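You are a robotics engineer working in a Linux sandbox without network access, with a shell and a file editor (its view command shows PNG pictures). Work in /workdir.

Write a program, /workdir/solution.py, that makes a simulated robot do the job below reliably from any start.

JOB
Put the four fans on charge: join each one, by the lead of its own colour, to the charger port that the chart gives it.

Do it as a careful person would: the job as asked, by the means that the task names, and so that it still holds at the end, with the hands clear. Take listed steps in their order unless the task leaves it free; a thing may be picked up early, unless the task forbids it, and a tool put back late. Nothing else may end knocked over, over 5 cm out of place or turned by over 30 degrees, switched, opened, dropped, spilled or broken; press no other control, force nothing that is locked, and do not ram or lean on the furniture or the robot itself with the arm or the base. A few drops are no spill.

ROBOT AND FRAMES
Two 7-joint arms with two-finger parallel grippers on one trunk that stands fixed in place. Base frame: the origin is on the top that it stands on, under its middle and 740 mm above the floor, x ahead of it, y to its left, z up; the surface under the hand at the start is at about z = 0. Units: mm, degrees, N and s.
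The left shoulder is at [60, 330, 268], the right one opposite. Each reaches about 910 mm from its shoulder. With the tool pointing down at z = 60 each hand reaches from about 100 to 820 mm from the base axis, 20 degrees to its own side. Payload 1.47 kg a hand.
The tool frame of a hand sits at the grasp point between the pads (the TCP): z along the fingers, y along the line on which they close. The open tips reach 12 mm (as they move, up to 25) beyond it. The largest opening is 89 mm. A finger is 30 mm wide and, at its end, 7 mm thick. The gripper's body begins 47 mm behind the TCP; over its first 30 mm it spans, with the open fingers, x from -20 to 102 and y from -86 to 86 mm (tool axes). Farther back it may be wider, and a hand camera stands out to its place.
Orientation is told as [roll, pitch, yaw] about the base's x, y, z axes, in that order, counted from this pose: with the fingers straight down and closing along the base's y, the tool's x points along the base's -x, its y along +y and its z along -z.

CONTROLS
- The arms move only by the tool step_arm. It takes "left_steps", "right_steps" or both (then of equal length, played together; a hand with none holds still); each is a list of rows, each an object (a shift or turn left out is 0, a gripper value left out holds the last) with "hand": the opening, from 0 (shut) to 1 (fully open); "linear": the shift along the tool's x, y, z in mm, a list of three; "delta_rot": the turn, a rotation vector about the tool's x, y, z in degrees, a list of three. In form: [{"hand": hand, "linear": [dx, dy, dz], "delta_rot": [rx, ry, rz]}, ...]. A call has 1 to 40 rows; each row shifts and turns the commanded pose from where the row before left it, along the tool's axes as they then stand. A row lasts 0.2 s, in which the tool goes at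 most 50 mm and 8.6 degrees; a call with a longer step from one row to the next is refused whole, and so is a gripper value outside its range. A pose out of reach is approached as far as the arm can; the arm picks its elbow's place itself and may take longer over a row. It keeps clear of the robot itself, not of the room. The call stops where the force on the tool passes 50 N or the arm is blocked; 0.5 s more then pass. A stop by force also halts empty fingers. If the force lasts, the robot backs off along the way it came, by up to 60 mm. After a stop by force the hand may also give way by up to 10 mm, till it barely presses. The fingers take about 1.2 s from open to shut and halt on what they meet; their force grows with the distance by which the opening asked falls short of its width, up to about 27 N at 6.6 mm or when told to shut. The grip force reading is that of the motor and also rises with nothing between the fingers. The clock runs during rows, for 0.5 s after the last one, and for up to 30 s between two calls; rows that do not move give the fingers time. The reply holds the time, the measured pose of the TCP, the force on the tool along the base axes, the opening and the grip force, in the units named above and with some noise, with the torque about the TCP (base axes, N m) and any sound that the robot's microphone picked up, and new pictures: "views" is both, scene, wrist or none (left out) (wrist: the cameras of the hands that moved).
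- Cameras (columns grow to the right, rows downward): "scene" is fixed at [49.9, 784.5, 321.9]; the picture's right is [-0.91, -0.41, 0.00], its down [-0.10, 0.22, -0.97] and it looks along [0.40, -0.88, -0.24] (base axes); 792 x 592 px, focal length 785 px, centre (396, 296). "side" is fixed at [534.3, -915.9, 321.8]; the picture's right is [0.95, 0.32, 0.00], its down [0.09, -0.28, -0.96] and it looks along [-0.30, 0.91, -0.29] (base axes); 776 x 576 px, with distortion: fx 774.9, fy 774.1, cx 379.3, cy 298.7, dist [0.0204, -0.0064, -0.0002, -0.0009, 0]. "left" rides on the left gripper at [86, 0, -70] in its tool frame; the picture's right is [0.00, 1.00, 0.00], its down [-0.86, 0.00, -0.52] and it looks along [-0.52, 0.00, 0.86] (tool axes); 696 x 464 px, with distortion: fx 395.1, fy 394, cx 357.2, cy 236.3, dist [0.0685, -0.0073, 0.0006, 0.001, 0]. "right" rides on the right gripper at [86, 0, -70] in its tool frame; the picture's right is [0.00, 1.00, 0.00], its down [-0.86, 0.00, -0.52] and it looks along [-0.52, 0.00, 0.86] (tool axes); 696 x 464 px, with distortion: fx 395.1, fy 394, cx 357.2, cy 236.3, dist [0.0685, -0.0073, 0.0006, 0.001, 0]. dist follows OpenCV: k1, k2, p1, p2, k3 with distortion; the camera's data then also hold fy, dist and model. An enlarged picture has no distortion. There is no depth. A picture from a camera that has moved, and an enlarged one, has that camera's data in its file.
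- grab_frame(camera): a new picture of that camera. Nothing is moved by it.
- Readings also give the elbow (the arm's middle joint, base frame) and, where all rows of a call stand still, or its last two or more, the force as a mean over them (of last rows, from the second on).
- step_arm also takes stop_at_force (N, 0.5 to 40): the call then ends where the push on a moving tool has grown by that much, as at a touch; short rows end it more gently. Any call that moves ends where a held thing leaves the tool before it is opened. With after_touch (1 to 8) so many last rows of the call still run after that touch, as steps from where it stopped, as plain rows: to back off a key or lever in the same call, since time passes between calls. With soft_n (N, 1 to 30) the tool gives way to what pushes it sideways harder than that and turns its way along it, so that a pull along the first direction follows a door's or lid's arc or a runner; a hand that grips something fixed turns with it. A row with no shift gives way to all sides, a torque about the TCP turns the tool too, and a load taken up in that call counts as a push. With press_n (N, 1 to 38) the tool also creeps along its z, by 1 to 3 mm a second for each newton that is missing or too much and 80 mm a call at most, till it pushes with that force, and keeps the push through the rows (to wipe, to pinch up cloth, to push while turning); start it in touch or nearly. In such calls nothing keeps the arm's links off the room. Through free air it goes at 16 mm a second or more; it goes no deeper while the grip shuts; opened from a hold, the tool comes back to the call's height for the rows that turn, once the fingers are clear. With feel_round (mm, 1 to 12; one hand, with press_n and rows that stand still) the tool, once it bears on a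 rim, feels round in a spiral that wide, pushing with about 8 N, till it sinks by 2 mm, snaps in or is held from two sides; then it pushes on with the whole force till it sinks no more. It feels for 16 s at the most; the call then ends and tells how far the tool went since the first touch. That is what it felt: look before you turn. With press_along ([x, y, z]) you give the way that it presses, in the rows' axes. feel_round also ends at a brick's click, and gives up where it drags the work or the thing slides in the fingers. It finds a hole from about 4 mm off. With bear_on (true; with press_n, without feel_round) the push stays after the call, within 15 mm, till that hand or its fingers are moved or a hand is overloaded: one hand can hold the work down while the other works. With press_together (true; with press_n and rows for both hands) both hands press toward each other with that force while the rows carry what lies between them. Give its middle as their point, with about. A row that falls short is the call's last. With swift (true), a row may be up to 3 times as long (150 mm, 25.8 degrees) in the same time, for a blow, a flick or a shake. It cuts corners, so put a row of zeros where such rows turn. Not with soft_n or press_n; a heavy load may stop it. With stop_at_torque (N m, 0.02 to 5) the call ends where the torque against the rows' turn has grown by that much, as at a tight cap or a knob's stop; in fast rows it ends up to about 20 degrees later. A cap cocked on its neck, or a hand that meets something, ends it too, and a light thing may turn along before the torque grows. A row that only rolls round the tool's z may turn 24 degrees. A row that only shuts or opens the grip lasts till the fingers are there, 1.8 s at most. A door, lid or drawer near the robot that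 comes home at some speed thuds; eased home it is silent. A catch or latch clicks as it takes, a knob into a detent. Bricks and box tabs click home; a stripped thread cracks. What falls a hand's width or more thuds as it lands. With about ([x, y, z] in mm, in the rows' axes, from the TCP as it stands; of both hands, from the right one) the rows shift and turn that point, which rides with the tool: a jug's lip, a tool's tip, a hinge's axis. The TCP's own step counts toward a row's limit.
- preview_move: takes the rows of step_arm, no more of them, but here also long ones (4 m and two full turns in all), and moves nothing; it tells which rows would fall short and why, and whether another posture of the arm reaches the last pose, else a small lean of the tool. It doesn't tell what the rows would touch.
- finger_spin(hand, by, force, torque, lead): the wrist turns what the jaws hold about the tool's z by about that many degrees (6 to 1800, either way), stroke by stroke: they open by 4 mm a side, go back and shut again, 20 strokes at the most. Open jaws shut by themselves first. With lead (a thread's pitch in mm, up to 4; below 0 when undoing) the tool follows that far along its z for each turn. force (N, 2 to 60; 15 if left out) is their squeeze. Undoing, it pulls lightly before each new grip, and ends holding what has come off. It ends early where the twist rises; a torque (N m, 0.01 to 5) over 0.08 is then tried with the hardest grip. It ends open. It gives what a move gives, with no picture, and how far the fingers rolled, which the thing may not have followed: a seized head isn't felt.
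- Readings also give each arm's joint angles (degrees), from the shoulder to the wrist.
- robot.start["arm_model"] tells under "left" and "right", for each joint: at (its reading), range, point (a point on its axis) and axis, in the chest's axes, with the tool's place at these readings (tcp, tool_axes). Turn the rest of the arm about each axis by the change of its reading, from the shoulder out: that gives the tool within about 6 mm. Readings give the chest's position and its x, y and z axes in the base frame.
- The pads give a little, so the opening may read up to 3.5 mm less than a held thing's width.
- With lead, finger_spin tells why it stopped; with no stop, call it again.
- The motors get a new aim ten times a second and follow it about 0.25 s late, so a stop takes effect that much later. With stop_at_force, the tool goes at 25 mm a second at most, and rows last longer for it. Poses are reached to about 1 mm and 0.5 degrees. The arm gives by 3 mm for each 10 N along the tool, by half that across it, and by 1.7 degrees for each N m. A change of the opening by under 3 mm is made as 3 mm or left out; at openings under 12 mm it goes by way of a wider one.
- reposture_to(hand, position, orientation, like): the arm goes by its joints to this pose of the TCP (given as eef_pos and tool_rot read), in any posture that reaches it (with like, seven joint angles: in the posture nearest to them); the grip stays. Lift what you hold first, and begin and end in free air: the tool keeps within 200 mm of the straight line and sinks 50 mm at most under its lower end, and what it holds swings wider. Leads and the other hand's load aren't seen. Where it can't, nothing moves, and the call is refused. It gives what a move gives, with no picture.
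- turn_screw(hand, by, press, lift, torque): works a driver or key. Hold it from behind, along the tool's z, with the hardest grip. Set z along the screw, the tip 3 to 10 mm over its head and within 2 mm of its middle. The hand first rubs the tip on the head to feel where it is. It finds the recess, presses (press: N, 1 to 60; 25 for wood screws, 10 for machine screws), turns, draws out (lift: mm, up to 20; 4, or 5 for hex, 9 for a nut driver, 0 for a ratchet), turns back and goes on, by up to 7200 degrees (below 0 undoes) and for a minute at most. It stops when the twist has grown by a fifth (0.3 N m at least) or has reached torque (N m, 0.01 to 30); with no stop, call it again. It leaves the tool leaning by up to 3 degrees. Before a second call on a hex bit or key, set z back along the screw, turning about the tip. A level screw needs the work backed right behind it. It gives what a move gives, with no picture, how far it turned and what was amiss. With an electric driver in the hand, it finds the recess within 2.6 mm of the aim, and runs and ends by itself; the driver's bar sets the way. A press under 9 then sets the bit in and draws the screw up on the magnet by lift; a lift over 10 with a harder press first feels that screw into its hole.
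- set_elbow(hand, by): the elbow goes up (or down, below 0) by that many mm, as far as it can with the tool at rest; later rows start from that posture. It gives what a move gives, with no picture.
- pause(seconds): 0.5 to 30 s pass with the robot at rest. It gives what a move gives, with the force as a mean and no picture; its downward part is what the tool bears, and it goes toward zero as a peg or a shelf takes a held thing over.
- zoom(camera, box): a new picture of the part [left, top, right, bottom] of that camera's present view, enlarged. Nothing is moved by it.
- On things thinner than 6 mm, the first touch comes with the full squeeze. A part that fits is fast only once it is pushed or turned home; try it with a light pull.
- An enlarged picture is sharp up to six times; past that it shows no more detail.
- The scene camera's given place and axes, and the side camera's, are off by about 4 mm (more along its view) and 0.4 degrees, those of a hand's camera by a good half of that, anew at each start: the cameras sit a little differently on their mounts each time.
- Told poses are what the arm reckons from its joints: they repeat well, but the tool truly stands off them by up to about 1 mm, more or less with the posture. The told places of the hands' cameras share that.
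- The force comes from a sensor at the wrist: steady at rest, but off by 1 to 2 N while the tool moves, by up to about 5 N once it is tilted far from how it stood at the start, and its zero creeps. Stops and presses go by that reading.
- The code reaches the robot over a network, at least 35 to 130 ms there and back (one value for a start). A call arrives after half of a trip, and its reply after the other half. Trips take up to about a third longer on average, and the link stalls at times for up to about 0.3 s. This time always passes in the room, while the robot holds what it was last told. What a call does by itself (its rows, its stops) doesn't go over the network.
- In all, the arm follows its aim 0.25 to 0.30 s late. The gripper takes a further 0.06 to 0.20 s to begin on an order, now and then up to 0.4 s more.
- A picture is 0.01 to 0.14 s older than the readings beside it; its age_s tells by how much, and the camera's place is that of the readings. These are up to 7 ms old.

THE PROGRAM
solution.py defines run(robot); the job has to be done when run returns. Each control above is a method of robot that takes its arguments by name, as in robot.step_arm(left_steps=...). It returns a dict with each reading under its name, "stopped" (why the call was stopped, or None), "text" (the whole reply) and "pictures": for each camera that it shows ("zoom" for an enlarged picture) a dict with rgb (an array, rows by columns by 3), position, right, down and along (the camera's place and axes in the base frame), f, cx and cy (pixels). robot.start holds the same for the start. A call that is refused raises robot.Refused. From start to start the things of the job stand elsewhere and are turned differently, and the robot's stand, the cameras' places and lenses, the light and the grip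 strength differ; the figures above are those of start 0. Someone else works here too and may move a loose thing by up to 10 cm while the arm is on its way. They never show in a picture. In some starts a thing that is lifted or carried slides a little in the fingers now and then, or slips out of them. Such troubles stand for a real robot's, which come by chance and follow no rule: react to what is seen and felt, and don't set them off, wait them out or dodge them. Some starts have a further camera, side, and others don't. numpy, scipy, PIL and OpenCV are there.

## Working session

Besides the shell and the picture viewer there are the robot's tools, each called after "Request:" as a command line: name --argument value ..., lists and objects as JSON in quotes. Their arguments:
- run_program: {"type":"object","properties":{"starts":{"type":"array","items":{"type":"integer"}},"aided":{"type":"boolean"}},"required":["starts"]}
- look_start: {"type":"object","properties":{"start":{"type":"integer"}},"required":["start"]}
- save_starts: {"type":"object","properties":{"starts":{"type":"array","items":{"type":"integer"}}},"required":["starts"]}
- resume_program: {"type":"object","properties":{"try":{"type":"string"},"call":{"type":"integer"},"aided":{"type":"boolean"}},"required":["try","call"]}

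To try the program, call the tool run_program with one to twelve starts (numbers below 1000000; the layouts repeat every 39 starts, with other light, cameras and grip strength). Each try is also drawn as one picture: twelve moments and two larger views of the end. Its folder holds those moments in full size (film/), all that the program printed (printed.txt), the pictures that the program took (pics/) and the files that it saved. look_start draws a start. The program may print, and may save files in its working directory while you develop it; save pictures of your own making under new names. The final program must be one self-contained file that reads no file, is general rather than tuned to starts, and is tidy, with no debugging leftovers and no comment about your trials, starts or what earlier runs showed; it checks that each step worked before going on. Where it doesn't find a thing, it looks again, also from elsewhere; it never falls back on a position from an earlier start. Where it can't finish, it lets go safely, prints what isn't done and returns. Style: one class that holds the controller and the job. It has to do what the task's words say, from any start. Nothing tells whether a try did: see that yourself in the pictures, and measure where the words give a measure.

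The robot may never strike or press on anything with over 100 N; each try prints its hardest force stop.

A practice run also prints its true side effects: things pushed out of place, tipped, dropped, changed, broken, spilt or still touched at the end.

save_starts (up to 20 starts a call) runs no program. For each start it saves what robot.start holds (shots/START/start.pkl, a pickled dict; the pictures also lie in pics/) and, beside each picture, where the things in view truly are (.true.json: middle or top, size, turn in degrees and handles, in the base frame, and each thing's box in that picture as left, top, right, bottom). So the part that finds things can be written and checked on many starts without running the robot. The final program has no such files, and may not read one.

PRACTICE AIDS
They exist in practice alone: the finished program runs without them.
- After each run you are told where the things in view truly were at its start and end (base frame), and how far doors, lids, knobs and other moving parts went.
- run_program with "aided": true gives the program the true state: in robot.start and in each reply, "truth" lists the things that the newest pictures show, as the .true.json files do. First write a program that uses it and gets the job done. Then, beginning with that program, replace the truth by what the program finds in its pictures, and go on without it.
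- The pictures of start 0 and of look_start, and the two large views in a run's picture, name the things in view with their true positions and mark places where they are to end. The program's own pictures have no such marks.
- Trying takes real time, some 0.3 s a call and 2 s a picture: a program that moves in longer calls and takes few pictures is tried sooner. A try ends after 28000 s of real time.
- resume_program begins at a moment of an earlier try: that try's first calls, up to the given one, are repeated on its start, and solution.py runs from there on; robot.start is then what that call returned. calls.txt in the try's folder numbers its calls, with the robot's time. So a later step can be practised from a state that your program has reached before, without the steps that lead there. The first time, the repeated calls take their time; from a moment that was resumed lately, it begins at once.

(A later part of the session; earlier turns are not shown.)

```bash
cd /workdir; cat src/b2_things.py
```

```text
# ---------------------------------------------------------------------------------------------
# Finding the things

def fitted_lens(lens):
    """The hand's camera where it truly sits, told by the open fingers in its picture; or None."""
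    edges = (np.concatenate([FINGER_EDGES, FINGER_EDGES[:, ::-1] * [1, -1, 1]]) - lens.place) @ lens.axes
    outline = along_segments(edges[:, 0], edges[:, 1], 1.0)
    fit = fit_outline(lens, -np.minimum(lens.rgb.max(-1), 0.5), lambda eye: outline, lens.place, lens.axes,
                      [2, 2, 4, 0.0015, 0.0015, 0.002], [7, 3, 1, 0.5])
    back = lens.axes @ fit.axes.T
    if fit.support < 0.75:
        return None
    return changed(lens, place=lens.place + back @ (lens.place - fit.place), axes=back @ lens.axes)


def slot_shade(rgb, socket):
    """What a slot lacks: colour on a fan, light on the charger."""
    return rgb.mean(-1) if socket.kind == "large" else np.maximum(tint(rgb, socket.colour), 0)


def find_slot(view, socket, reach):
    """The socket's slot within the reach of where it is expected, with its contrast."""
    half = np.array(PLUGS[socket.kind].slot) / 2
    step = float(np.clip(pixel_size(view, socket.place) / 2, 0.15, 0.3))
    flat, points = rectify(view, socket.place, socket.axes, half + reach + 3, step)
    shade = slot_shade(flat, socket)
    shade = shade / max(np.percentile(shade, 60), 0.03)

    def mean_over(size, shift=(0, 0)):
        blurred = cv2.blur(shade, tuple(2 * int(length / 2 / step) + 1 for length in size))
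        return np.roll(blurred, (int(round(shift[1] / step)), int(round(shift[0] / step))), (0, 1))

    sides = [mean_over((1.5, 2 * half[1] - 2), (sign * (half[0] + 1.3), 0)) for sign in (1, -1)]
    sides += [mean_over((2 * half[0] - 1, 1.5), (0, sign * (half[1] + 1.3))) for sign in (1, -1)]
    contrast = np.sort(sides, 0)[:3].mean(0) - mean_over(2 * half)
    contrast[np.linalg.norm(points - socket.place, axis=-1) > reach] = -1
    at = np.unravel_index(contrast.argmax(), contrast.shape)
    return changed(socket, place=points[at], contrast=float(contrast[at]))


def fit_slot(view, slot):
    """The slot's exact pose from its outline, of which a lead may hide a part."""
    corners = np.array([(1, 1, 0), (1, -1, 0), (-1, -1, 0), (-1, 1, 0)]) * np.append(PLUGS[slot.kind].slot, 0) / 2
    outline = along_segments(corners, np.roll(corners, -1, 0), 0.4)
    fit = fit_outline(view, -slot_shade(view.rgb, slot), lambda eye: outline, slot.place, slot.axes,
                      [1.5, 1.5, 1e-3, 1e-4, 1e-4, 0.01], [1.8, 1.0, 0.6])
    return changed(slot, **vars(fit))


def fan_covers(x, y):
    """A fan's footprint about its socket."""
    return (((x > -HANDLE_LENGTH) & (x < FAN_HEAD_OFFSET) & (np.abs(y) < HANDLE_HALF_WIDTH))
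            | (np.hypot(x - FAN_HEAD_OFFSET, y) < FAN_HEAD_RADIUS))


def seen_middle(view, height):
    """The point of this height in the middle of the view."""
    return at_height(view, view.place + view.axes[:, 2], height)


def find_fan(view, colour):
    """The socket of the fan of this colour, or None."""
    flat, points = rectify(view, seen_middle(view, FAN_TOP), np.eye(3), (360, 360), 3.0)
    reach = FAN_HEAD_OFFSET + FAN_HEAD_RADIUS
    rough = match_shape(colour_mask(flat, colour), points, fan_covers, reach, 15, np.radians(np.arange(0, 360, 10)))
    flat, points = rectify(view, rough.place, np.eye(3), (135, 135), 1.2)
    fan = match_shape(colour_mask(flat, colour), points, fan_covers, reach, 8,
                      rough.heading + np.radians(np.arange(-7, 8)))
    if fan.score < 0.75:
        return None
    socket = Record(kind="small", colour=colour, place=fan.place, axes=upright(fan.heading))
    slot = find_slot(view, socket, 10)
    return slot if slot.contrast > 0.3 else socket


def find_ports(view):
    """The charger's sockets in the order of their numbers, or None.

    They are numbered from left to right as seen from the wider side of the row.
    """
    def covers(x, y):
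        return (np.abs(x) < CHARGER_HALF[0]) & (np.abs(y) < CHARGER_HALF[1])

    flat, points = rectify(view, seen_middle(view, CHARGER_TOP), np.eye(3), (360, 360), 3.0)
    box = match_shape(white_mask(flat), points, covers, np.hypot(*CHARGER_HALF), 18, np.radians(np.arange(0, 180, 4)))
    along = ((PORT_COUNT - 1) / 2 - np.arange(PORT_COUNT)) * PORT_PITCH
    for heading in (box.heading, box.heading + np.pi):
        axes = upright(heading)
        slots = [find_slot(view, Record(kind="large", place=box.place + axes @ [PORT_OFFSET, y, 0], axes=axes), 11)
                 for y in along]
        places = np.array([slot.place for slot in slots])
        good = np.array([slot.contrast > 0.08 for slot in slots])
        while good.sum() >= PORT_COUNT - 2:
            slope, middle = np.polyfit(along[good], places[good], 1)
            row = middle + along[:, None] * slope
            misses = np.linalg.norm(places - row, axis=1) * good
            if misses.max() < 1.0 and abs(np.linalg.norm(slope) - 1) < 0.03:
                axes = upright(heading_of(slope) - np.pi / 2)
                return [Record(kind="large", place=place, axes=axes) for place in row]
            good[misses.argmax()] = False
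    return None


def chart_axes(heading):
    """The axes of a chart that leans back towards the heading: x to the right, y down its face."""
    up = level(heading) * np.sin(CHART_LEAN) + UP * np.cos(CHART_LEAN)
    right = np.cross(level(heading), UP)
    return np.stack([right, -up, np.cross(up, right)], 1)


def read_digit(ink):
    """The digit that the mask is most like, and how well they agree."""
    def blurred(mask):
        return cv2.GaussianBlur(cv2.resize(np.float32(mask), (18, 30), interpolation=cv2.INTER_AREA), (0, 0), 1.2).ravel()

    likeness = {digit: np.corrcoef(blurred(ink), blurred([[c == "#" for c in row] for row in rows.split()]))[0, 1]
                for digit, rows in DIGITS.items()}
    digit = max(likeness, key=likeness.get)
    return digit, likeness[digit]


def last_glyph(view, middle, axes):
    """The mask of the last large glyph in a row of the chart and its height over the row's middle."""
    step = 0.6
    grey = rectify(view, middle + axes[:, 0] * 125, axes, (78, 26), step)[0].mean(-1)
    ink = grey < (np.percentile(grey, 8) + np.percentile(grey, 80)) / 2
    _, labels, stats, _ = cv2.connectedComponentsWithStats(ink.astype(np.uint8))
    glyphs = [(left, top, wide, tall, label) for label, (left, top, wide, tall, _) in enumerate(stats)
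              if label and abs(tall * step - DIGIT_HEIGHT) < 5 and wide * step > 7 and 0 < top < len(ink) - tall]
    if len(glyphs) < 2 or max(glyphs)[2] * step > 0.8 * DIGIT_HEIGHT or max(glyphs)[0] * step < 95:
        return None
    left, top, wide, tall, label = max(glyphs)
    return labels[top:top + tall, left:left + wide] == label, (len(ink) / 2 - top - tall / 2) * step


def read_chart(view, foot, heading):
    """The chart near this foot and heading: its true ones and each colour's port; or None."""
    def icon_covers(x, y):
        return (np.hypot(x, y) < 20) | ((x > 0) & (x < 63) & (np.abs(y) < 8))

    axes = chart_axes(heading)
    for _ in range(3):
        flat, points = rectify(view, foot - axes[:, 1] * CHART_LENGTH / 2, axes, (380, 260), 1.5)
        icons = {colour: match_shape(colour_mask(flat, colour), points, icon_covers, 65, 6, [0]) for colour in COLOURS}
        rows = dict(zip(sorted(icons, key=lambda colour: icons[colour].place[2]), CHART_ROWS))
        feet = np.array([at_height(view, icons[colour].place, row * np.cos(CHART_LEAN)) + axes[:, 1] * row
                         for colour, row in rows.items()])
        corner = np.median(feet, 0)
        foot = corner + axes[:, 0] * ICON_OFFSET
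    if min(icon.score for icon in icons.values()) < 0.5 or np.abs(feet - corner).max() > 25:
        return None
    middle = corner - axes[:, 1] * np.mean(CHART_ROWS)
    readings = []
    for heading in heading + np.radians(np.arange(-24, 25, 1.5)):
        axes = chart_axes(heading)
        foot = middle + axes @ [ICON_OFFSET, np.mean(CHART_ROWS), 0]
        glyphs = [last_glyph(view, foot - axes[:, 1] * row, axes) for row in rows.values()]
        if None not in glyphs:
            ports, likeness = zip(*(read_digit(ink) for ink, _ in glyphs))
            if min(likeness) > 0.6 and len(set(ports)) == len(ports):
                readings.append(Record(foot=foot, heading=heading, ports=dict(zip(rows, ports)),
                                       misfit=np.abs([rise for _, rise in glyphs]).sum()))
    return min(readings, key=lambda reading: reading.misfit, default=None)


def lying_plug(colour, kind, flat, middle, heading):
    """A plug that lies on the bench with the middle of its body over this point."""
    across, height = (PLUGS[kind].width, BODY_THICKNESS)[::1 if flat else -1]
    return Record(colour=colour, kind=kind, flat=flat, across=across, height=height, axes=upright(heading),
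                  place=np.append(middle[:2], height / 2) + level(heading) * BODY_LENGTH / 2)


def body_middle(plug):
    return plug.place - plug.axes[:, 0] * BODY_LENGTH / 2


def fit_plug(view, guess, spread, reaches):
    """The plug's pose from the outline of its body, less the part behind its boot."""
    half = np.array([BODY_LENGTH, guess.across, guess.height]) / 2 - BODY_ROUNDING
    middle = np.array([-BODY_LENGTH / 2, 0, 0])
    corners = middle + half * (2 * np.array(list(np.ndindex(2, 2, 2))) - 1)
    around = np.array([(0, np.cos(a), np.sin(a)) for a in np.radians(np.arange(0, 360, 15))])

    def outline(eye):
        rims = np.vstack([corner + BODY_ROUNDING * around @ frame(corner - eye, [1, 0.01, 0.02]).T for corner in corners])
        sight = frame(middle - eye, [1, 0.01, 0.02])
        flat = (rims - eye) @ sight
        hull = rims[ConvexHull(flat[:, 1:] / flat[:, :1]).vertices]
        points, beside = along_segments(hull, np.roll(hull, -1, 0), 0.8)
        clear = (points[:, 0] > BODY_ROUNDING - BODY_LENGTH) | (np.abs(points @ sight[:, 1]) > 4.3)
        return points[clear], beside[clear]

    fit = fit_outline(view, tint(view.rgb, guess.colour), outline, guess.place, guess.axes, spread, reaches)
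    return changed(guess, **vars(fit))


def plug_covers(x, y):
    """The footprint of a plug of middling width with its boot, about the middle of its body."""
    behind = -BODY_LENGTH / 2 - x
    return (((np.abs(x) < BODY_LENGTH / 2) & (np.abs(y) < 7.0))
            | ((behind >= 0) & (behind < BOOT_LENGTH + 6) & (np.abs(y) < 3.3 - behind / 10)))


def lead_mask(flat, colour):
    """Where a lead is in a view rectified to mm; glare leaves only the rim of a plug coloured."""
    mask = colour_mask(flat, colour).astype(np.uint8)
    washed_out = cv2.morphologyEx(mask, cv2.MORPH_CLOSE, disc(10)) & (flat.min(-1) > 0.55)
    return cv2.morphologyEx(mask | washed_out, cv2.MORPH_CLOSE, disc(1))


def plug_shapes(view, colour, middle, half):
    """The places and headings of the patches of this colour that are shaped like a plug."""
    flat, points = rectify(view, np.append(middle[:2], BODY_THICKNESS * 0.75), np.eye(3), half, 1.0)
    mask = lead_mask(flat, colour)
    thick = cv2.morphologyEx(mask, cv2.MORPH_OPEN, disc(3))
    _, labels, stats, centres = cv2.connectedComponentsWithStats(thick)
    for label, (column, row) in enumerate(centres.astype(int)):
        if not label or stats[label, cv2.CC_STAT_AREA] > 1500:
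            continue
        near = np.s_[max(row - 60, 0):row + 61, max(column - 60, 0):column + 61]
        left = labels[near] == label
        while left.sum() > 90:
            own = mask[near] & cv2.dilate(left.astype(np.uint8), disc(18))
            shape = match_shape(own, points[near], plug_covers, 30, 4, np.radians(np.arange(0, 360, 8)))
            x, y, _ = np.moveaxis((points[near] - shape.place) @ upright(shape.heading), -1, 0)
            body = (np.abs(x + 4) < 22) & (np.abs(y) < 11)
            if shape.score < 0.35 or not (left & body).any():
                break
            yield shape
            left &= ~body
            mask[near][body] = 0


def find_plugs(view, colour, kinds, middle, half):
    """The plugs of this colour and these kinds on the bench, within the half sizes of the middle.

    On their sides the kinds look alike, and the first of them is assumed.
    """
    found = []
    for shape in plug_shapes(view, colour, middle, half):
        size = pixel_size(view, shape.place)
        guesses = [(kind, True) for kind in kinds] + [(kinds[0], False)]
        fits = [fit_plug(view, lying_plug(colour, kind, flat, shape.place, shape.heading),
                         [3, 3, 0.1, 0.005, 0.005, 0.1], [3.5, 1.8, 1.0]) for kind, flat in guesses]
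        best = max(fits, key=lambda fit: fit.support + 0.1 * fit.flat)
        best.all = np.array([f.support for f in fits])  # DEBUG
        ends = project(view, best.place - np.outer([0, BODY_LENGTH], best.axes[:, 0]))
        if best.support > 0.55 and in_picture(view, ends, 6 / size).all():
            found.append(best)
    return found


def lead_points(views, colour, middle, fan):
    """Points in space that have the lead's colour in all the views, the fan of that colour aside."""
    def off_the_fan(view, points):
        x, y, _ = np.moveaxis((at_height(view, points, FAN_TOP - 12) - fan.place) @ fan.axes, -1, 0)
        return ~np.any([fan_covers(x + dx, y + dy) for dx in (-14, 0, 14) for dy in (-14, 0, 14)], 0)

    masks = []
    for view in views:
        flat, points = rectify(view, np.append(middle[:2], 0), np.eye(3), (330, 330), 1.0)
        masks.append(np.float32(lead_mask(flat, colour) & off_the_fan(view, points)))
    lines = at_height(views[0], points[masks[0] > 0], np.arange(0.0, 130, 1.5)[:, None, None])
    if not lines.size:
        return np.empty((0, 3))
    agreement = np.ones(lines.shape[:2])
    for view, mask in zip(views[1:], masks[1:]):
        agreement *= sample(cv2.GaussianBlur(mask, (0, 0), 1.5), (at_height(view, lines, 0) - points[0, 0])[..., :2])
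    best = agreement.argmax(0)
    return lines[best, np.arange(len(best))][agreement.max(0) > 0.2]


def cord_pieces(points, end):
    """Level pieces of a lead, as things to pinch, each with its distance from the end along the lead."""
    _, kept = np.unique(np.floor(points / 2.5), axis=0, return_index=True)
    points = points[kept]
    tree = cKDTree(points)
    along = dijkstra(tree.sparse_distance_matrix(tree, 11.0).tocsr(), indices=tree.query(end)[1])
    along = np.minimum(along, 100 + 2 * np.linalg.norm(points - end, axis=1))
    pieces = []
    for index in np.argsort(along):
        near = np.array(tree.query_ball_point(points[index], 15.0))
        middle = points[near].mean(0)
        if len(near) < 10 or any(np.linalg.norm(middle - body_middle(piece)) < 14 for piece in pieces):
            continue
        _, spread, (way, _, _) = np.linalg.svd(points[near] - middle, full_matrices=False)
        if spread[0] > 1.5 * spread[1] and abs(way[2]) < 0.5:
            heading = heading_of(way * -np.sign((points[near] - middle) @ way @ (along[near] - along[index]) + 1e-9))
            pieces.append(Record(place=middle + level(heading) * BODY_LENGTH / 2, axes=upright(heading),
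                                 across=CORD_THICKNESS, height=CORD_THICKNESS, along=along[index]))
    return pieces
```

```bash
cd /workdir; cat src/c_move.py
```

```text
def grip_at(tilt):
    """The tool's pose in the frame of a plug that it holds with its fingers at this slant.

    The fingers' lower corner stays just off the bench, and their upper corner just short of the
    plug's front face.
    """
    sin, cos = np.sin(tilt), np.cos(tilt)
    axes = frame([sin, 0, cos], [cos, 0, -sin])
    corner = np.array([-2 * FINGER_HALF_WIDTH * sin - 2.0, 0, 1.0 - BODY_THICKNESS / 2])
    return Record(place=corner + axes @ [FINGER_HALF_WIDTH, 0, -FINGER_TIP], axes=axes)


def seated_in(socket, way):
    """The pose of a plug that is home in the socket, with its face turned one way or the other."""
    return Record(place=socket.place, axes=frame(-UP, way * socket.axes[:, 0]))


def raised(pose, height):
    return changed(pose, place=pose.place + UP * height)


def other_hand(hand):
    return HANDS[hand == "left"]


def furniture_solids(fans, ports, chart):
    """The fans on their tray, the charger, and the chart with all that lies behind it."""
    def standing(thing, x, half, top, rounding=0.0):
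        middle = (thing.place + thing.axes[:, 0] * x) * [1, 1, 0]
        return prism(middle, [*half, top], thing.axes, rounding)

    solids = []
    for fan in fans:
        solids += [standing(fan, 9, (107, 62), 10), standing(fan, -33, (53, HANDLE_HALF_WIDTH), FAN_TOP),
                   standing(fan, -40, (12, 32), 30)]
        solids += [standing(fan, 58.5, (0, 0), top, radius) for radius, top in ((46, 42), (36, 48), (28, 52))]
    charger = changed(ports[0], place=np.mean([port.place for port in ports], 0))
    solids += [standing(charger, -PORT_OFFSET, CHARGER_HALF, CHARGER_TOP), standing(charger, -PORT_OFFSET, (12, 143), 6)]
    axes = chart_axes(chart.heading)
    solids += [prism(chart.foot + axes @ [0, -CHART_LENGTH / 2, 150], [CHART_HALF_WIDTH, CHART_LENGTH / 2, 150], axes),
               standing(Record(place=chart.foot, axes=upright(chart.heading)), 330, (100, 2000), 2000)]
    return solids


WAY_COST = {("large", 1): 0, ("large", -1): 0, ("small", 1): 0, ("small", -1): 0}


class Setback(Exception):
    """A step did not work."""


import time  # DEBUG
def log(*things):  # DEBUG
    np.set_printoptions(precision=2, suppress=True, linewidth=200)  # DEBUG
    with open("log.txt", "a") as file:  # DEBUG
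        print(*[round(float(t), 2) if isinstance(t, (float, np.floating)) else t for t in things], file=file)  # DEBUG
class FanCharging:
    """The robot's controls, the planning of its moves, and the job."""

    def __init__(self, robot):
        self.robot = robot
        self.state = robot.start
        self.calls = 0  # DEBUG
        chest, chest_axes = np.array(self.state["chest position"]), np.array(self.state["chest axes"])
        self.chain = {h: arm_chain(self.state["arm_model"][h], chest, chest_axes) for h in HANDS}
        self.lens = {h: self.in_tool(h, as_view(self.state["pictures"][h])) for h in HANDS}
        self.mount = {h: Record(place=np.zeros(3), axes=np.eye(3)) for h in HANDS}
        self.gains = {h: np.ones(3, np.float32) for h in HANDS}
        self.solids = robot_solids(self.chain.values())
        self.solids += [prism(picture["position"], [40, 40, 40])
                        for name, picture in self.state["pictures"].items() if name not in HANDS]
        self.furniture = [prism([550, 0, 0], [400, 450, 210])]
        self.random = np.random.default_rng(0)
        self.sockets = {}
        self.seated = set()
        self.last_seen = {}

    # -----------------------------------------------------------------------------------------
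    # Readings and controls

    def act(self, control, **arguments):
        self.state = getattr(self.robot, control)(**arguments)
        self.calls += 1  # DEBUG
        heard = [line for line in self.state["text"].split("\n") if "heard" in line]  # DEBUG
        if heard or self.state["stopped"]: log("      #", self.calls, control, heard, str(self.state["stopped"])[:150])  # DEBUG
        return self.state

    def pose(self, hand):
        angles = Rotation.from_euler("xyz", self.state[f"{hand}_tool_rot"], degrees=True)
        return Record(place=np.array(self.state[f"{hand}_eef_pos"]), axes=angles.as_matrix() @ FINGERS_DOWN)

    def joints(self, hand):
        return np.radians(self.state[f"{hand}_joint angles"])

    def force(self, hand):
        return np.array(self.state[f"{hand}_force"])

    def opening(self, hand):
        return self.state[f"{hand}_grip_width"]

    def in_tool(self, hand, pose):
        return compose(inverted(self.pose(hand)), pose)

    def set_opening(self, hand, width):
        self.act("step_arm", **{f"{hand}_steps": [{"hand": float(np.clip(width / FULL_OPENING, 0, 1))}]})

    def glide(self, hand, goal, step=30.0, still=0, **options):
        """Moves the tool along a straight line; tells why it was stopped, if it was."""
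        now = self.pose(hand)
        shift, twist = goal.place - now.place, turn_between(now.axes, goal.axes)
        count = int(np.clip(np.ceil(max(np.linalg.norm(shift) / step, np.linalg.norm(twist) / 0.12)), 1, 40 - still))
        rows = [{"linear": (shift @ now.axes @ turn(twist * i / count) / count).tolist(),
                 "delta_rot": np.degrees(twist / count).tolist()} for i in range(count)]
        return self.act("step_arm", **{f"{hand}_steps": rows + [{}] * still}, **options)["stopped"]

    def lift(self, hand, height, step=30.0):
        return self.glide(hand, raised(self.pose(hand), height), step)

    def rest(self):
        self.act("pause", seconds=0.5)

    def corrected(self, hand, picture):
        """The picture as a view, with its true colours and its camera's true place."""
        view = as_view(picture)
        self.calls += 1  # DEBUG
        told = self.in_tool(hand, view)  # DEBUG
        log("      pic", self.calls, hand, told.place, np.degrees(turn_between(frame([0, 1, 0], [-0.5172, 0, 0.8559]), told.axes)))  # DEBUG
        true = compose(view, self.mount[hand])
        return changed(view, rgb=view.rgb * self.gains[hand], place=true.place, axes=true.axes)

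    def picture(self, hand):
        return self.corrected(hand, self.robot.grab_frame(camera=hand)["pictures"][hand])

    def close_up(self, hand, point, radius):
        """An enlarged picture of what lies within the radius of the point."""
        camera = compose(self.pose(hand), self.lens[hand])
        size = np.array(camera.rgb.shape[1::-1])
        half = size * np.clip(radius / pixel_size(camera, point) / size[1], 1 / 12, 1 / 2)
        middle = np.clip(project(camera, point), half, size - half)
        box = np.round(np.concatenate([middle - half, middle + half])).astype(int).tolist()
        return self.corrected(hand, self.robot.zoom(camera=hand, box=box)["pictures"]["zoom"])

    # -----------------------------------------------------------------------------------------
    # Planning and making free moves

    def obstacles(self):
        """Everything that stands still, with the plugs that are already in their sockets."""
        standing = [prism(self.sockets[key].place + UP * 22, [5, 9, 22], self.sockets[key].axes)
                    for key in self.seated]
        return self.solids + self.furniture + standing

    def covering(self, hand, joints, opening):
        """The middles and radii of the spheres that cover the arm in these postures."""
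        tcp, tool, points, _ = forward(self.chain[hand], joints)
        spheres = hand_spheres(opening)
        links, link_radii = arm_spheres(points)
        middles = np.concatenate([tcp[..., None, :] + spheres[:, :3] @ tool.swapaxes(-1, -2), links], -2)
        return middles, np.concatenate([spheres[:, 3], link_radii])

    def clearance(self, hand, joints, opening, alone=False):
        """How far the arm stays from everything else in each posture; alone: the other arm aside."""
        middles, radii = self.covering(hand, joints, opening)
        gap = (distance_to(self.obstacles(), middles) - radii).min(-1)
        points = forward(self.chain[hand], joints)[2]
        for share in (0.35, 0.7):
            upper_arm = points[..., 1, None, :] * (1 - share) + points[..., 2, None, :] * share
            reach = np.linalg.norm(middles[..., :-5, :] - upper_arm, axis=-1) - radii[:-5] - 50
            gap = np.minimum(gap, reach.min(-1))
        if not alone:
            other = other_hand(hand)
            theirs, their_radii = self.covering(other, self.joints(other), self.opening(other))
            big, their_big = radii > 12, their_radii > 12
            apart = np.linalg.norm(middles[..., big, None, :] - theirs[their_big], axis=-1)
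            gap = np.minimum(gap, (apart - radii[big, None] - their_radii[their_big] - 20).min((-1, -2)))
        return gap

    def postures(self, hand, pose, opening, drop=0.0, alone=False):
        """Postures that hold the pose, and the same pose lower by drop; with how awkward each is."""
        chain, position, tool = self.chain[hand], pose.place, pose.axes
        if distance_to(self.obstacles(), position - UP * drop + hand_spheres(opening)[:, :3] @ tool.T).min() < 0:
            return np.empty((0, 7)), np.empty(0)
        seeds = self.random.uniform(np.radians([-40, -80, -110, 70, -80, 30, -180]),
                                    np.radians([150, 70, 50, 160, 80, 130, 180]), (48, 7))
        joints, arrived = inverse(chain, np.vstack([seeds, self.joints(hand)]), position, tool)
        joints = joints[arrived]
        joints[:, 6] = (joints[:, 6] + np.pi) % (2 * np.pi) - np.pi
        cost, lower = np.zeros(len(joints)), joints
        for depth in sorted({0.0, drop / 2, drop}):
            if not len(joints):
                break
            lower, arrived = inverse(chain, lower, position - UP * depth, tool)
            gap, margin = self.clearance(hand, lower, opening, alone), joint_margin(chain, lower)
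            cost = np.maximum(cost, 8 * np.maximum(0.3 - margin, 0) + 8 * np.maximum(lower[:, 3] - 2.75, 0)
                              + 4 * np.maximum(0.6 - lower[:, 5], 0))
            fit = arrived & (gap > 0) & (margin > 0.07) & (lower[:, 3] < 2.97) & (lower[:, 5] > 0.15)
            joints, lower, cost = joints[fit], lower[fit], cost[fit]
        return joints, cost + 0.25 * np.linalg.norm(joints[:, :6] - EASY_POSTURE, axis=1)

    @staticmethod
    def effort(start, goal):
        """What a move between postures costs."""
        return 0.25 * np.linalg.norm(goal - start, axis=-1)

    def route(self, hand, start, goal, opening, lifts=(0, 50, 130), alone=False):
        """Postures to pass through so that the TCP goes straight, or over an arch, and hits nothing."""
        chain = self.chain[hand]
        ends = forward(chain, np.stack([start, goal]))[0]
        count = int(max(np.abs(goal - start).max() / 0.12, np.linalg.norm(ends[1] - ends[0]) / 20, 4)) + 1
        share = np.linspace(0, 1, count)[:, None]
        least = min(0.0, self.clearance(hand, start, opening, alone) - 0.5)
        for lift in lifts:
            line = ends[0] + share * (ends[1] - ends[0]) + UP * lift * np.minimum(1, 4 * np.minimum(share, 1 - share))
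            path, arrived = inverse(chain, start + share * (goal - start), line)
            if not (arrived.all() and np.abs(np.diff(path, axis=0)).max() < 0.4 and path[1:, 3].max() < 3.0
                    and joint_margin(chain, path[1:]).min() > 0.01
                    and self.clearance(hand, path, opening, alone).min() > least):
                continue
            stops, at = [], 0
            while at < count - 1:
                for to in range(count - 1, at, -1):
                    cut = np.linspace(path[at], path[to], to - at + 1)
                    stray = forward(chain, cut)[0] - line[at:to + 1]
                    if (np.abs(stray).max() < 35 and stray[:, 2].min() > -10
                            and self.clearance(hand, cut, opening, alone).min() > least):
                        break
                stops.append(path[to])
                at = to
            return stops
        return None

    def follow(self, hand, stops):
        """Goes through the postures; tells whether the arm came to the last one."""
        for joints in stops:
            tcp, tool, _, _ = forward(self.chain[hand], joints)
            angles = Rotation.from_matrix(tool @ FINGERS_DOWN).as_euler("xyz", degrees=True)
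            try:
                self.act("reposture_to", hand=hand, position=tcp.tolist(), orientation=angles.tolist(),
                         like=np.degrees(joints).tolist())
            except self.robot.Refused as why:
                log("   refused", hand, np.degrees(joints).round(), why)  # DEBUG
                return False
            log("      at", self.calls, hand, self.state["time"], tcp.round(), np.degrees(joints).round(), np.abs(np.degrees(self.joints(hand) - joints)).max().round(), self.force(hand))  # DEBUG
            if self.state["stopped"] or np.linalg.norm(self.pose(hand).place - tcp) > 8:
                return False
        return True

    def travel(self, hand, goals, costs, by_home=True):
        """Takes the hand to the best of these postures that it can get to, if need be by its home."""
        failures = 0
        for index in np.argsort(costs + self.effort(self.joints(hand), goals))[:16]:
            stops = self.route(hand, self.joints(hand), goals[index], self.opening(hand))
            if stops is not None:
                if self.follow(hand, stops):
                    return True
                failures += 1
                if failures == 3:
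                    break
        return bool(by_home and len(goals) and self.go_home(hand) and self.travel(hand, goals, costs, False))

    def go_home(self, hand):
        """Takes the hand out of the way, up at its own side."""
        home = Record(place=np.array([300.0, SIDE[hand] * 440, 330]), axes=FINGERS_DOWN)
        if np.linalg.norm(self.pose(hand).place - home.place) < 10:
            return True
        for rise in (0, 60, 60):
            if rise:
                self.lift(hand, rise)
            found = [self.postures(hand, changed(home, axes=turn(UP * angle) @ home.axes), FULL_OPENING)
                     for angle in np.radians([0, 90, 180, 270])]
            if self.travel(hand, *(np.concatenate(part) for part in zip(*found)), by_home=False):
                return True
        return False

    def look_at(self, hand, point, distance, headings=(0.0,), slant=0.0):
        """Brings the hand's camera to face the point from above; gives its picture, or None.

        A heading is the way from the camera towards the fingers; slant tips the view that way.
        """
        found = []
        for heading in headings:
            along = level(heading) * np.sin(slant) - UP * np.cos(slant)
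            camera = Record(place=point - distance * along, axes=frame(np.cross(UP, level(heading)), along))
            found.append(self.postures(hand, compose(camera, inverted(self.lens[hand])), FULL_OPENING + 20))
        if not self.travel(hand, *(np.concatenate(part) for part in zip(*found))):
            return None
        self.rest()
        return self.picture(hand)
```

```bash
cd /workdir; cat src/d_job.py
```

```text
    # -----------------------------------------------------------------------------------------
    # Getting to know the bench

    def calibrate(self, hand):
        """Finds the camera's colour cast and its true place on the hand."""
        images = [self.lens[hand].rgb]
        for x, y in ((330, 400), (250, 480), (350, 250)):
            view = self.look_at(hand, np.array([x, SIDE[hand] * y, 0.0]), 450)
            if view is None:
                continue
            images.append(view.rgb)
            told = changed(self.in_tool(hand, view), rgb=np.max(images, 0))
            lens = fitted_lens(told)
            if lens is not None:
                self.lens[hand], self.mount[hand] = lens, compose(inverted(told), lens)
                self.gains[hand] = white_balance(images)
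                log("mount", hand, self.mount[hand].place, np.degrees(turn_between(np.eye(3), self.mount[hand].axes)), self.gains[hand])  # DEBUG
                return
        raise Setback(f"the {hand} camera's place could not be checked")

    def survey(self):
        """Finds the fans, the charger and the chart, and so the socket of each plug."""
        fans, ports, chart = {}, None, None
        for x, y in ((450, 90), (450, -90), (340, 90), (340, -90), (530, 200), (530, -200), (400, 260), (400, -260)):
            hand = HANDS[y < 0]
            self.go_home(other_hand(hand))
            view = self.look_at(hand, np.array([x, y, 0.0]), 480)
            if view is not None:
                ports = ports or find_ports(view)
                fans = {colour: fans.get(colour) or find_fan(view, colour) for colour in COLOURS}
                log("survey", x, y, ports and ports[0].place, {c: f and f.place for c, f in fans.items()})  # DEBUG
                if ports and all(fans.values()):
                    break
        else:
            raise Setback("the charger and the four fans were not all found")
        row = np.array([fan.place for fan in fans.values()])
        heading = heading_of(sum(fan.axes[:, 0] for fan in fans.values()))
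        for back, aside, slant in ((135, 0, 58), (135, 90, 50), (135, -90, 50), (220, 0, 58), (135, 0, 40)):
            foot = row.mean(0) * [1, 1, 0] + upright(heading) @ [back, aside, 0]
            view = self.look_at(hand, foot - chart_axes(heading)[:, 1] * 190, 440, [heading], np.radians(slant))
            chart = view and read_chart(view, foot, heading)
            log("chart", chart)  # DEBUG
            if chart:
                break
        else:
            raise Setback("the chart could not be read")
        for colour, fan in fans.items():
            self.sockets[colour, "small"] = fan
            self.sockets[colour, "large"] = changed(ports[chart.ports[colour] - 1], colour=colour)
        self.furniture = furniture_solids(fans.values(), ports, chart)

    def on_bench(self, plug):
        """Whether a plug can lie there: clear of the furniture and of the robot."""
        middle = plug.place - plug.axes[:, 0] * BODY_LENGTH / 2
        return distance_to(self.obstacles()[1:], middle) > 3

    def search(self, key):
        """Looks over the bench from one place after another until it sees the plug."""
        colour, kind = key
        side = np.sign(self.sockets[colour, "small"].place[1] - np.mean([s.place[1] for s in self.sockets.values()]))
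        spots = [(x, y * sign) for sign in (side, -side)
                 for x, y in ((330, 330), (190, 170), (190, 480), (520, 400), (330, 90))]
        if key in self.last_seen:
            spots.insert(0, np.maximum(self.last_seen[key].place[:2] + [60, 0], [190, -np.inf]))
        for x, y in spots:
            hand = HANDS[int(y < 0)]
            self.go_home(other_hand(hand))
            view = self.look_at(hand, np.array([x, y, 0.0]), 400, np.radians([0, 25, -25]))
            if view is None:
                continue
            for seen in COLOURS:
                for plug in filter(self.on_bench, find_plugs(view, seen, seen_middle(view, 0), (380, 400))):
                    log("   seen", plug.colour, plug.kind, plug.place, np.degrees(heading_of(plug.axes[:, 0])), plug.all)  # DEBUG
                    self.last_seen[seen, plug.kind] = changed(plug, time=self.state["time"])
            if key in self.last_seen and self.last_seen[key].time == self.state["time"]:
                return self.last_seen[key]
        raise Setback("it was not found")

    # -----------------------------------------------------------------------------------------
    # Picking a plug up

    def seat_postures(self, hand, socket, grip, alone=False):
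        """Postures from which the held plug can go straight down into the socket."""
        found = []
        for way in (1, -1):
            goal = raised(compose(seated_in(socket, way), grip), SOCKET_HOVER)
            joints, costs = self.postures(hand, goal, PLUGS[socket.kind].width + 4, SOCKET_HOVER, alone)
            found.append((joints, costs + WAY_COST[socket.kind, way]))
        return [np.concatenate(part) for part in zip(*found)]

    def pick_plans(self, plug, socket):
        """Hands, slants and postures that pick the plug and can take it to the socket; best first."""
        options = []
        for hand in HANDS:
            for tilt in TILTS:
                grip = grip_at(tilt)
                picks, pick_costs = self.postures(hand, raised(compose(plug, grip), PICK_HOVER),
                                                  PLUGS[plug.kind].width + 14, PICK_HOVER, alone=True)
                if not len(picks):
                    continue
                seats, seat_costs = self.seat_postures(hand, socket, grip, alone=True)
                costs = (pick_costs[:, None] + seat_costs + self.effort(picks[:, None], seats)
                         + 2 * abs(tilt - TILTS[1]) + max(0, -SIDE[hand] * plug.place[1]) / 200)
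                for pick in np.argsort(costs.min(1, initial=np.inf))[:6 if len(seats) else 0]:
                    seat = costs[pick].argmin()
                    options.append((costs[pick, seat], hand, tilt, picks[pick], seats[seat]))
        log("   options", len(options))  # DEBUG
        for cost, hand, tilt, pick, seat in sorted(options, key=lambda option: option[0])[:40]:
            if self.route(hand, pick, seat, PLUGS[plug.kind].width, alone=True) is not None:
                log("   plan", hand, np.degrees(tilt), cost, np.degrees(pick).round(), np.degrees(seat).round())  # DEBUG
                yield hand, tilt, pick

    def look_again(self, hand, plug):
        """The plug as it lies now, seen from close by; None if it is not there any more."""
        self.rest()
        middle = plug.place - plug.axes[:, 0] * BODY_LENGTH / 2
        view = self.close_up(hand, middle, 36)
        for seen in find_plugs(view, plug.colour, middle, (50, 50)):
            log("   close", seen.kind, seen.flat, seen.place, np.degrees(heading_of(seen.axes[:, 0])), seen.all)  # DEBUG
            self.last_seen[seen.colour, seen.kind] = changed(seen, time=self.state["time"])
            if (seen.kind == plug.kind and seen.flat and np.linalg.norm(seen.place - plug.place) < 12
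                    and seen.axes[:, 0] @ plug.axes[:, 0] > 0.97):
                return seen
        return None

    def pick(self, key):
        """Takes the plug from the bench; tells the hand that holds it and its pose in the tool."""
        plug, width = self.search(key), PLUGS[key[1]].width
        for hand, tilt, posture in self.pick_plans(plug, self.sockets[key]):
            self.go_home(other_hand(hand))
            self.set_opening(hand, width + 12)
            if self.travel(hand, posture[None], np.zeros(1)):
                break
        else:
            raise Setback("no hand can take it where it lies")
        plug = self.look_again(hand, plug)
        if plug is None:
            raise Setback("it had been moved")
        grasp = compose(changed(plug, axes=upright(heading_of(plug.axes[:, 0]))), grip_at(tilt))
        self.glide(hand, raised(grasp, 14))
        self.glide(hand, raised(grasp, 5), step=5)
        log("   over", self.pose(hand).place - grasp.place, self.force(hand))  # DEBUG
        self.glide(hand, raised(grasp, -4), step=1, stop_at_force=4)
        touch = self.pose(hand).place[2] - grasp.place[2]
        log("   touch", self.pose(hand).place - grasp.place, self.force(hand))  # DEBUG
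        if touch > 1.5:
            self.lift(hand, PICK_HOVER)
            raise Setback("something lay under the fingers")
        self.lift(hand, 1.5)
        log("   up", self.pose(hand).place - grasp.place, self.force(hand))  # DEBUG
        self.set_opening(hand, 0)
        log("   shut", self.pose(hand).place - grasp.place, self.force(hand), self.opening(hand))  # DEBUG
        if abs(self.opening(hand) - width) > 2:
            self.set_opening(hand, width + 12)
            self.lift(hand, PICK_HOVER)
            raise Setback("the fingers did not close on it")
        held = changed(plug, **vars(inverted(grip_at(tilt))))
        log("   expect", compose(inverted(held), self.in_tool(hand, raised(plug, touch + 1.2))).place)  # DEBUG
        self.in_fingers(hand, held)
        self.lift(hand, PICK_HOVER, step=20)
        self.in_fingers(hand, held)
        return hand, held

    def in_fingers(self, hand, held):
        """The held plug's pose in the tool, measured anew."""
        guess = compose(self.pose(hand), held)
        view = self.close_up(hand, guess.place - guess.axes[:, 0] * BODY_LENGTH / 2, 26)
        fit = fit_plug(view, held.colour, guess, [3, 0.5, 3, 0.01, 0.1, 0.01], [3, 1.5, 0.8, 0.6])
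        now = self.in_tool(hand, fit)
        log("   held", compose(inverted(held), now).place, np.degrees(turn_between(held.axes, now.axes)), fit.support, self.opening(hand))  # DEBUG
        fit = fit_plug(view, held.colour, guess, [3, 0.5, 0.05, 0.002, 0.002, 0.005], [3, 1.5, 0.8, 0.6])
        now = self.in_tool(hand, fit)
        log("   tight", compose(inverted(held), now).place, np.degrees(turn_between(held.axes, now.axes)), fit.support)  # DEBUG
        return now

    # -----------------------------------------------------------------------------------------
    # Putting it in

    def sight(self, hand, socket):
        """The line of sight to the socket's slot from where the hand is."""
        view = self.close_up(hand, socket.place, 18)
        slot = find_slot(view, socket, 6)
        log("   slot", slot.place, np.degrees(heading_of(slot.axes[:, 0])), slot.contrast)  # DEBUG
        return changed(slot, ray=unit(slot.place - view.place))

    def insert(self, key, hand, held):
        socket = self.sockets[key]
        if not self.travel(hand, *self.seat_postures(hand, socket, inverted(held)), by_home=False):
            raise Setback("its socket could not be reached")
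        way = np.sign((self.pose(hand).axes @ held.axes[:, 2]) @ socket.axes[:, 0])
        self.glide(hand, raised(compose(seated_in(socket, way), inverted(held)), SOCKET_HOVER), still=2)
        sights = [self.sight(hand, socket)]
        socket = changed(socket, place=sights[0].place, axes=sights[0].axes)
        self.glide(hand, raised(compose(seated_in(socket, way), inverted(held)), 40), still=2)
        sights.append(self.sight(hand, socket))
        across = [np.eye(3) - np.outer(s.ray, s.ray) for s in sights] + [np.outer(UP, UP) * (0.12 / 0.6) ** 2]
        place = np.linalg.solve(sum(across), sum(a @ s.place for a, s in zip(across, sights + [socket])))
        socket = changed(socket, place=place, axes=sights[-1].axes)
        log("   socket", way, place)  # DEBUG
        held = self.in_fingers(hand, held)
        home = compose(seated_in(socket, way), inverted(held))
        self.glide(hand, raised(home, 22), step=10)
        self.glide(hand, raised(home, 13), step=5)
        log("   over", self.pose(hand).place - home.place, np.degrees(turn_between(home.axes, self.pose(hand).axes)), self.force(hand))  # DEBUG
        self.glide(hand, raised(home, -8), step=1, stop_at_force=20)
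        snapped = "snap" in self.state["text"]
        log("   pushed", self.pose(hand).place - home.place, np.degrees(turn_between(home.axes, self.pose(hand).axes)), self.force(hand), snapped)  # DEBUG
        if not snapped:
            self.picture(hand)
            self.lift(hand, 10, step=5)
            self.glide(hand, raised(home, 11), step=5)
            self.act("step_arm", **{f"{hand}_steps": [{}] * 5}, press_n=22, feel_round=4, press_along=held.axes[:, 0].tolist())
            snapped = "snap" in self.state["text"]
            log("   felt", self.pose(hand).place - home.place, self.force(hand), snapped, [l for l in self.state["text"].split("\n") if not l.startswith(("left", "right", "chest", "time"))])  # DEBUG
        self.lift(hand, max(self.force(hand)[2] - 3, 0) * 0.25, step=3)
        log("   eased", self.pose(hand).place - home.place, self.force(hand))  # DEBUG
        self.set_opening(hand, PLUGS[key[1]].width + 9)
        now = self.pose(hand)
        self.glide(hand, changed(now, place=now.place - now.axes[:, 2] * 20 + UP * 10), step=15)
        self.lift(hand, SOCKET_HOVER)
        self.picture(hand)
        if not snapped:
            raise Setback("it did not snap in")
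        self.seated.add(key)

    # -----------------------------------------------------------------------------------------
    # The job

    def run(self):
        for hand in HANDS:
            self.calibrate(hand)
        self.survey()
        middle = np.mean([socket.place for socket in self.sockets.values()], 0)
        order = sorted(self.sockets, key=lambda key: (key[1], -abs(self.sockets[key].place[1] - middle[1])))
        for key in order:
            for _ in range(2):
                log("==", key, self.calls, self.state["time"], time.process_time())  # DEBUG
                try:
                    self.insert(key, *self.pick(key))
                    break
                except Setback as why:
                    log("SETBACK", key, why)  # DEBUG
                    print(key, why)
        for hand in HANDS:
            self.go_home(hand)
        print(len(self.seated), "seated")


def run(robot):
    FanCharging(robot).run()
```

```bash
cd /workdir; cat m18.py; cat m20.py; cat lib.py | head -80; cat lg.sh ms.py sh.py; nproc; free -g
```

```text
# collect zoom pictures of run 009 with their calibrated cameras, tagged by the log
from dv import *
from m15 import nums
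import re
def zooms(run):
    L=open(f'runs/{run}/log.txt').read().split('\n'); M={}; out=[]
    fs=[f for f in files(run) if not f.split('/')[-1].startswith('000')]
    k=0; key=None
    for i,l in enumerate(L):
        if l.startswith('mount'):
            n=nums(l); M[l.split()[1]]=(S.Record(place=n[:3],axes=S.turn(np.radians(n[3:6]))),n[6:9].astype(np.float32))
        if l.startswith('=='): key=tuple(re.findall(r"'(\w+)'",l))
        if l.startswith('      pic'):
            h=l.split()[2]; f=fs[k]; k+=1
            if h not in M: continue
            v=pic(f); t=S.compose(v,M[h][0]); v=S.changed(v,rgb=v.rgb*M[h][1],place=t.place,axes=t.axes)
            out.append(S.Record(name=run[4:]+'/'+f.split('/')[-1][:-4],hand=h,view=v,key=key,next=L[i+1],after=L[i+1:i+4],before=L[i-1]))
    return out
if __name__=='__main__':
    for s in (0,2,6,16):
        Z=zooms(f'009_start{s}'); print(len(Z),[z.name[-8:-5] for z in Z if z.next.startswith('   slot')])
from m18 import *
import time
for s in (0,2,6,16):
    for z in zooms(f'009_start{s}'):
        if 'zoom' not in z.name or not z.before.startswith('      at') or z.next.startswith('   slot'): continue
        c,kind=z.key; mid=S.seen_middle(z.view,4); t=time.time()
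        P=S.find_plugs(z.view,c,[kind]+[k for k in S.PLUGS if k!=kind],mid,(50,50))
        print(z.name,z.key,z.next[9:45] if 'close' in z.next else '-','|',*[(p.kind,p.flat,p.place.round(1).tolist(),p.all.round(2).tolist()) for p in P],round(time.time()-t,1))
import numpy as np, cv2, pickle
from scipy.spatial.transform import Rotation as Rot
R0=np.diag([-1.,1,-1])
def rot_of(rpy): return Rot.from_euler('xyz',rpy,degrees=True).as_matrix()@R0
def rpy_of(R): return Rot.from_matrix(R@R0).as_euler('xyz',degrees=True)
class B:
    def __init__(s,robot):
        s.r=robot; s.st=robot.start
    def pose(s,h): return np.array(s.st[h+'_eef_pos']),rot_of(s.st[h+'_tool_rot'])
    def rows(s,p0,Ra,p1,Rb,step=40,turn=7.5,hand=None):
        rv=Rot.from_matrix(Ra.T@Rb).as_rotvec()
        n=int(max(1,np.ceil(np.linalg.norm(p1-p0)/step),np.ceil(np.degrees(np.linalg.norm(rv))/turn)))
        out=[];R=Ra
        for i in range(n):
            d={'linear':(R.T@(p1-p0)/n).tolist(),'delta_rot':np.degrees(rv/n).tolist()}
            if hand is not None: d['hand']=hand
            out.append(d); R=R@Rot.from_rotvec(rv/n).as_matrix()
        return out
    def call(s,name,**k):
        r=getattr(s.r,name)(**k)
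        if name not in('preview_move','zoom','grab_frame'): s.st=r
        return r
    def move(s,h,p,R=None,step=40,turn=7.5,hand=None,**k):
        p0,Ra=s.pose(h)
        if R is None:R=Ra
        rows=s.rows(p0,Ra,np.array(p,float),R,step,turn,hand)
        for i in range(0,len(rows),40):
            r=s.call('step_arm',**{h+'_steps':rows[i:i+40]},**k)
        q,Q=s.pose(h)
        print('move',h,np.round(p,1),'err',np.round(q-p,1),round(np.degrees(Rot.from_matrix(Q.T@R).magnitude()),2),r['stopped'],r[h+'_force'],r[h+'_joint angles'])
        return r
    def grip(s,h,w,n=1):
        r=s.call('step_arm',**{h+'_steps':[{'hand':w}]*n})
        print('grip',h,w,r[h+'_grip_width'],r[h+'_finger_force'],r[h+'_force'],r['stopped'])
        return r
    def shot(s,h): return s.call('grab_frame',camera=h)['pictures'][h]
    def zoom_at(s,h,pic,P,half):
        u,v=project(pic,P)
        H,W=pic['rgb'].shape[:2]
        hv=half*H/W
        u=np.clip(u,half,W-half);v=np.clip(v,hv,H-hv)
        return s.call('zoom',camera=h,box=[int(u-half),int(v-hv),int(u+half),int(v+hv)])['pictures']['zoom']
def project(pic,P):
    d=np.asarray(P,float)-pic['position']
    x=d@pic['right']/(d@pic['along']);y=d@pic['down']/(d@pic['along'])
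    if 'dist' in pic:
        k1,k2,p1,p2,k3=pic['dist'];r2=x*x+y*y;g=1+k1*r2+k2*r2*r2+k3*r2**3
        x,y=x*g+2*p1*x*y+p2*(r2+2*x*x),y*g+p1*(r2+2*y*y)+2*p2*x*y
    return np.stack([pic['cx']+pic['f']*x,pic['cy']+pic.get('fy',pic['f'])*y],-1)
def grasp_pose(F,d,n,a,s=20.5,clear=1.0):
    a=np.radians(a);d=np.array(d,float);n=np.array(n,float)
    z=np.cos(a)*d-np.sin(a)*n;x=np.sin(a)*d+np.cos(a)*n
    R=np.stack([x,np.cross(z,x),z],1)
    return np.array(F)-d*s-n*(4.5-clear)+15*x-25*z,R
#!/bin/sh
# usage: lg.sh run_start [extra-grep-v]
grep -v "^      pic\|^      at\|   held\|   over\|   up\|   shut\|   expect\|   touch\|^mount\|^survey\|^chart\|   seen\|   options\|stopped in row .* the force on the tool changed${2:+\|$2}" runs/$1/log.txt | cut -c1-170 | uniq
import sys,glob,os,cv2
from sheet import sheet
# usage: ms.py cols width run:pattern ...
cols,w=int(sys.argv[1]),int(sys.argv[2])
fs=[];names=[]
for a in sys.argv[3:]:
    run,ps=a.split(':')
    for p in ps.split(','):
        for f in sorted(glob.glob(f'runs/{run}/{p}' if '/' in p else f'runs/{run}/pics/{p}*.png')):
            fs.append(f);names.append(run.split('_')[1][5:]+' '+os.path.basename(f)[:-4])
sheet([cv2.imread(f)[:,:,::-1] for f in fs],cols,w,'v/o.png',names)
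print(len(fs))
import sys,glob,os,cv2
from sheet import sheet
# usage: sh.py run cols width pattern...
run=glob.glob(f'runs/{sys.argv[1]}*')[0]
cols,w=int(sys.argv[2]),int(sys.argv[3])
fs=[]
for p in sys.argv[4:]: fs+=sorted(glob.glob(f'{run}/{p}' if '/' in p or p.endswith('.png') else f'{run}/pics/{p}*.png'))
sheet([cv2.imread(f)[:,:,::-1] for f in fs],cols,w,'v/o.png',[os.path.basename(f)[:-4] for f in fs])
print(len(fs))
2
               total        used        free      shared  buff/cache   available
Mem:               3           0           3           0           0           3
Swap:              0           0           0
```

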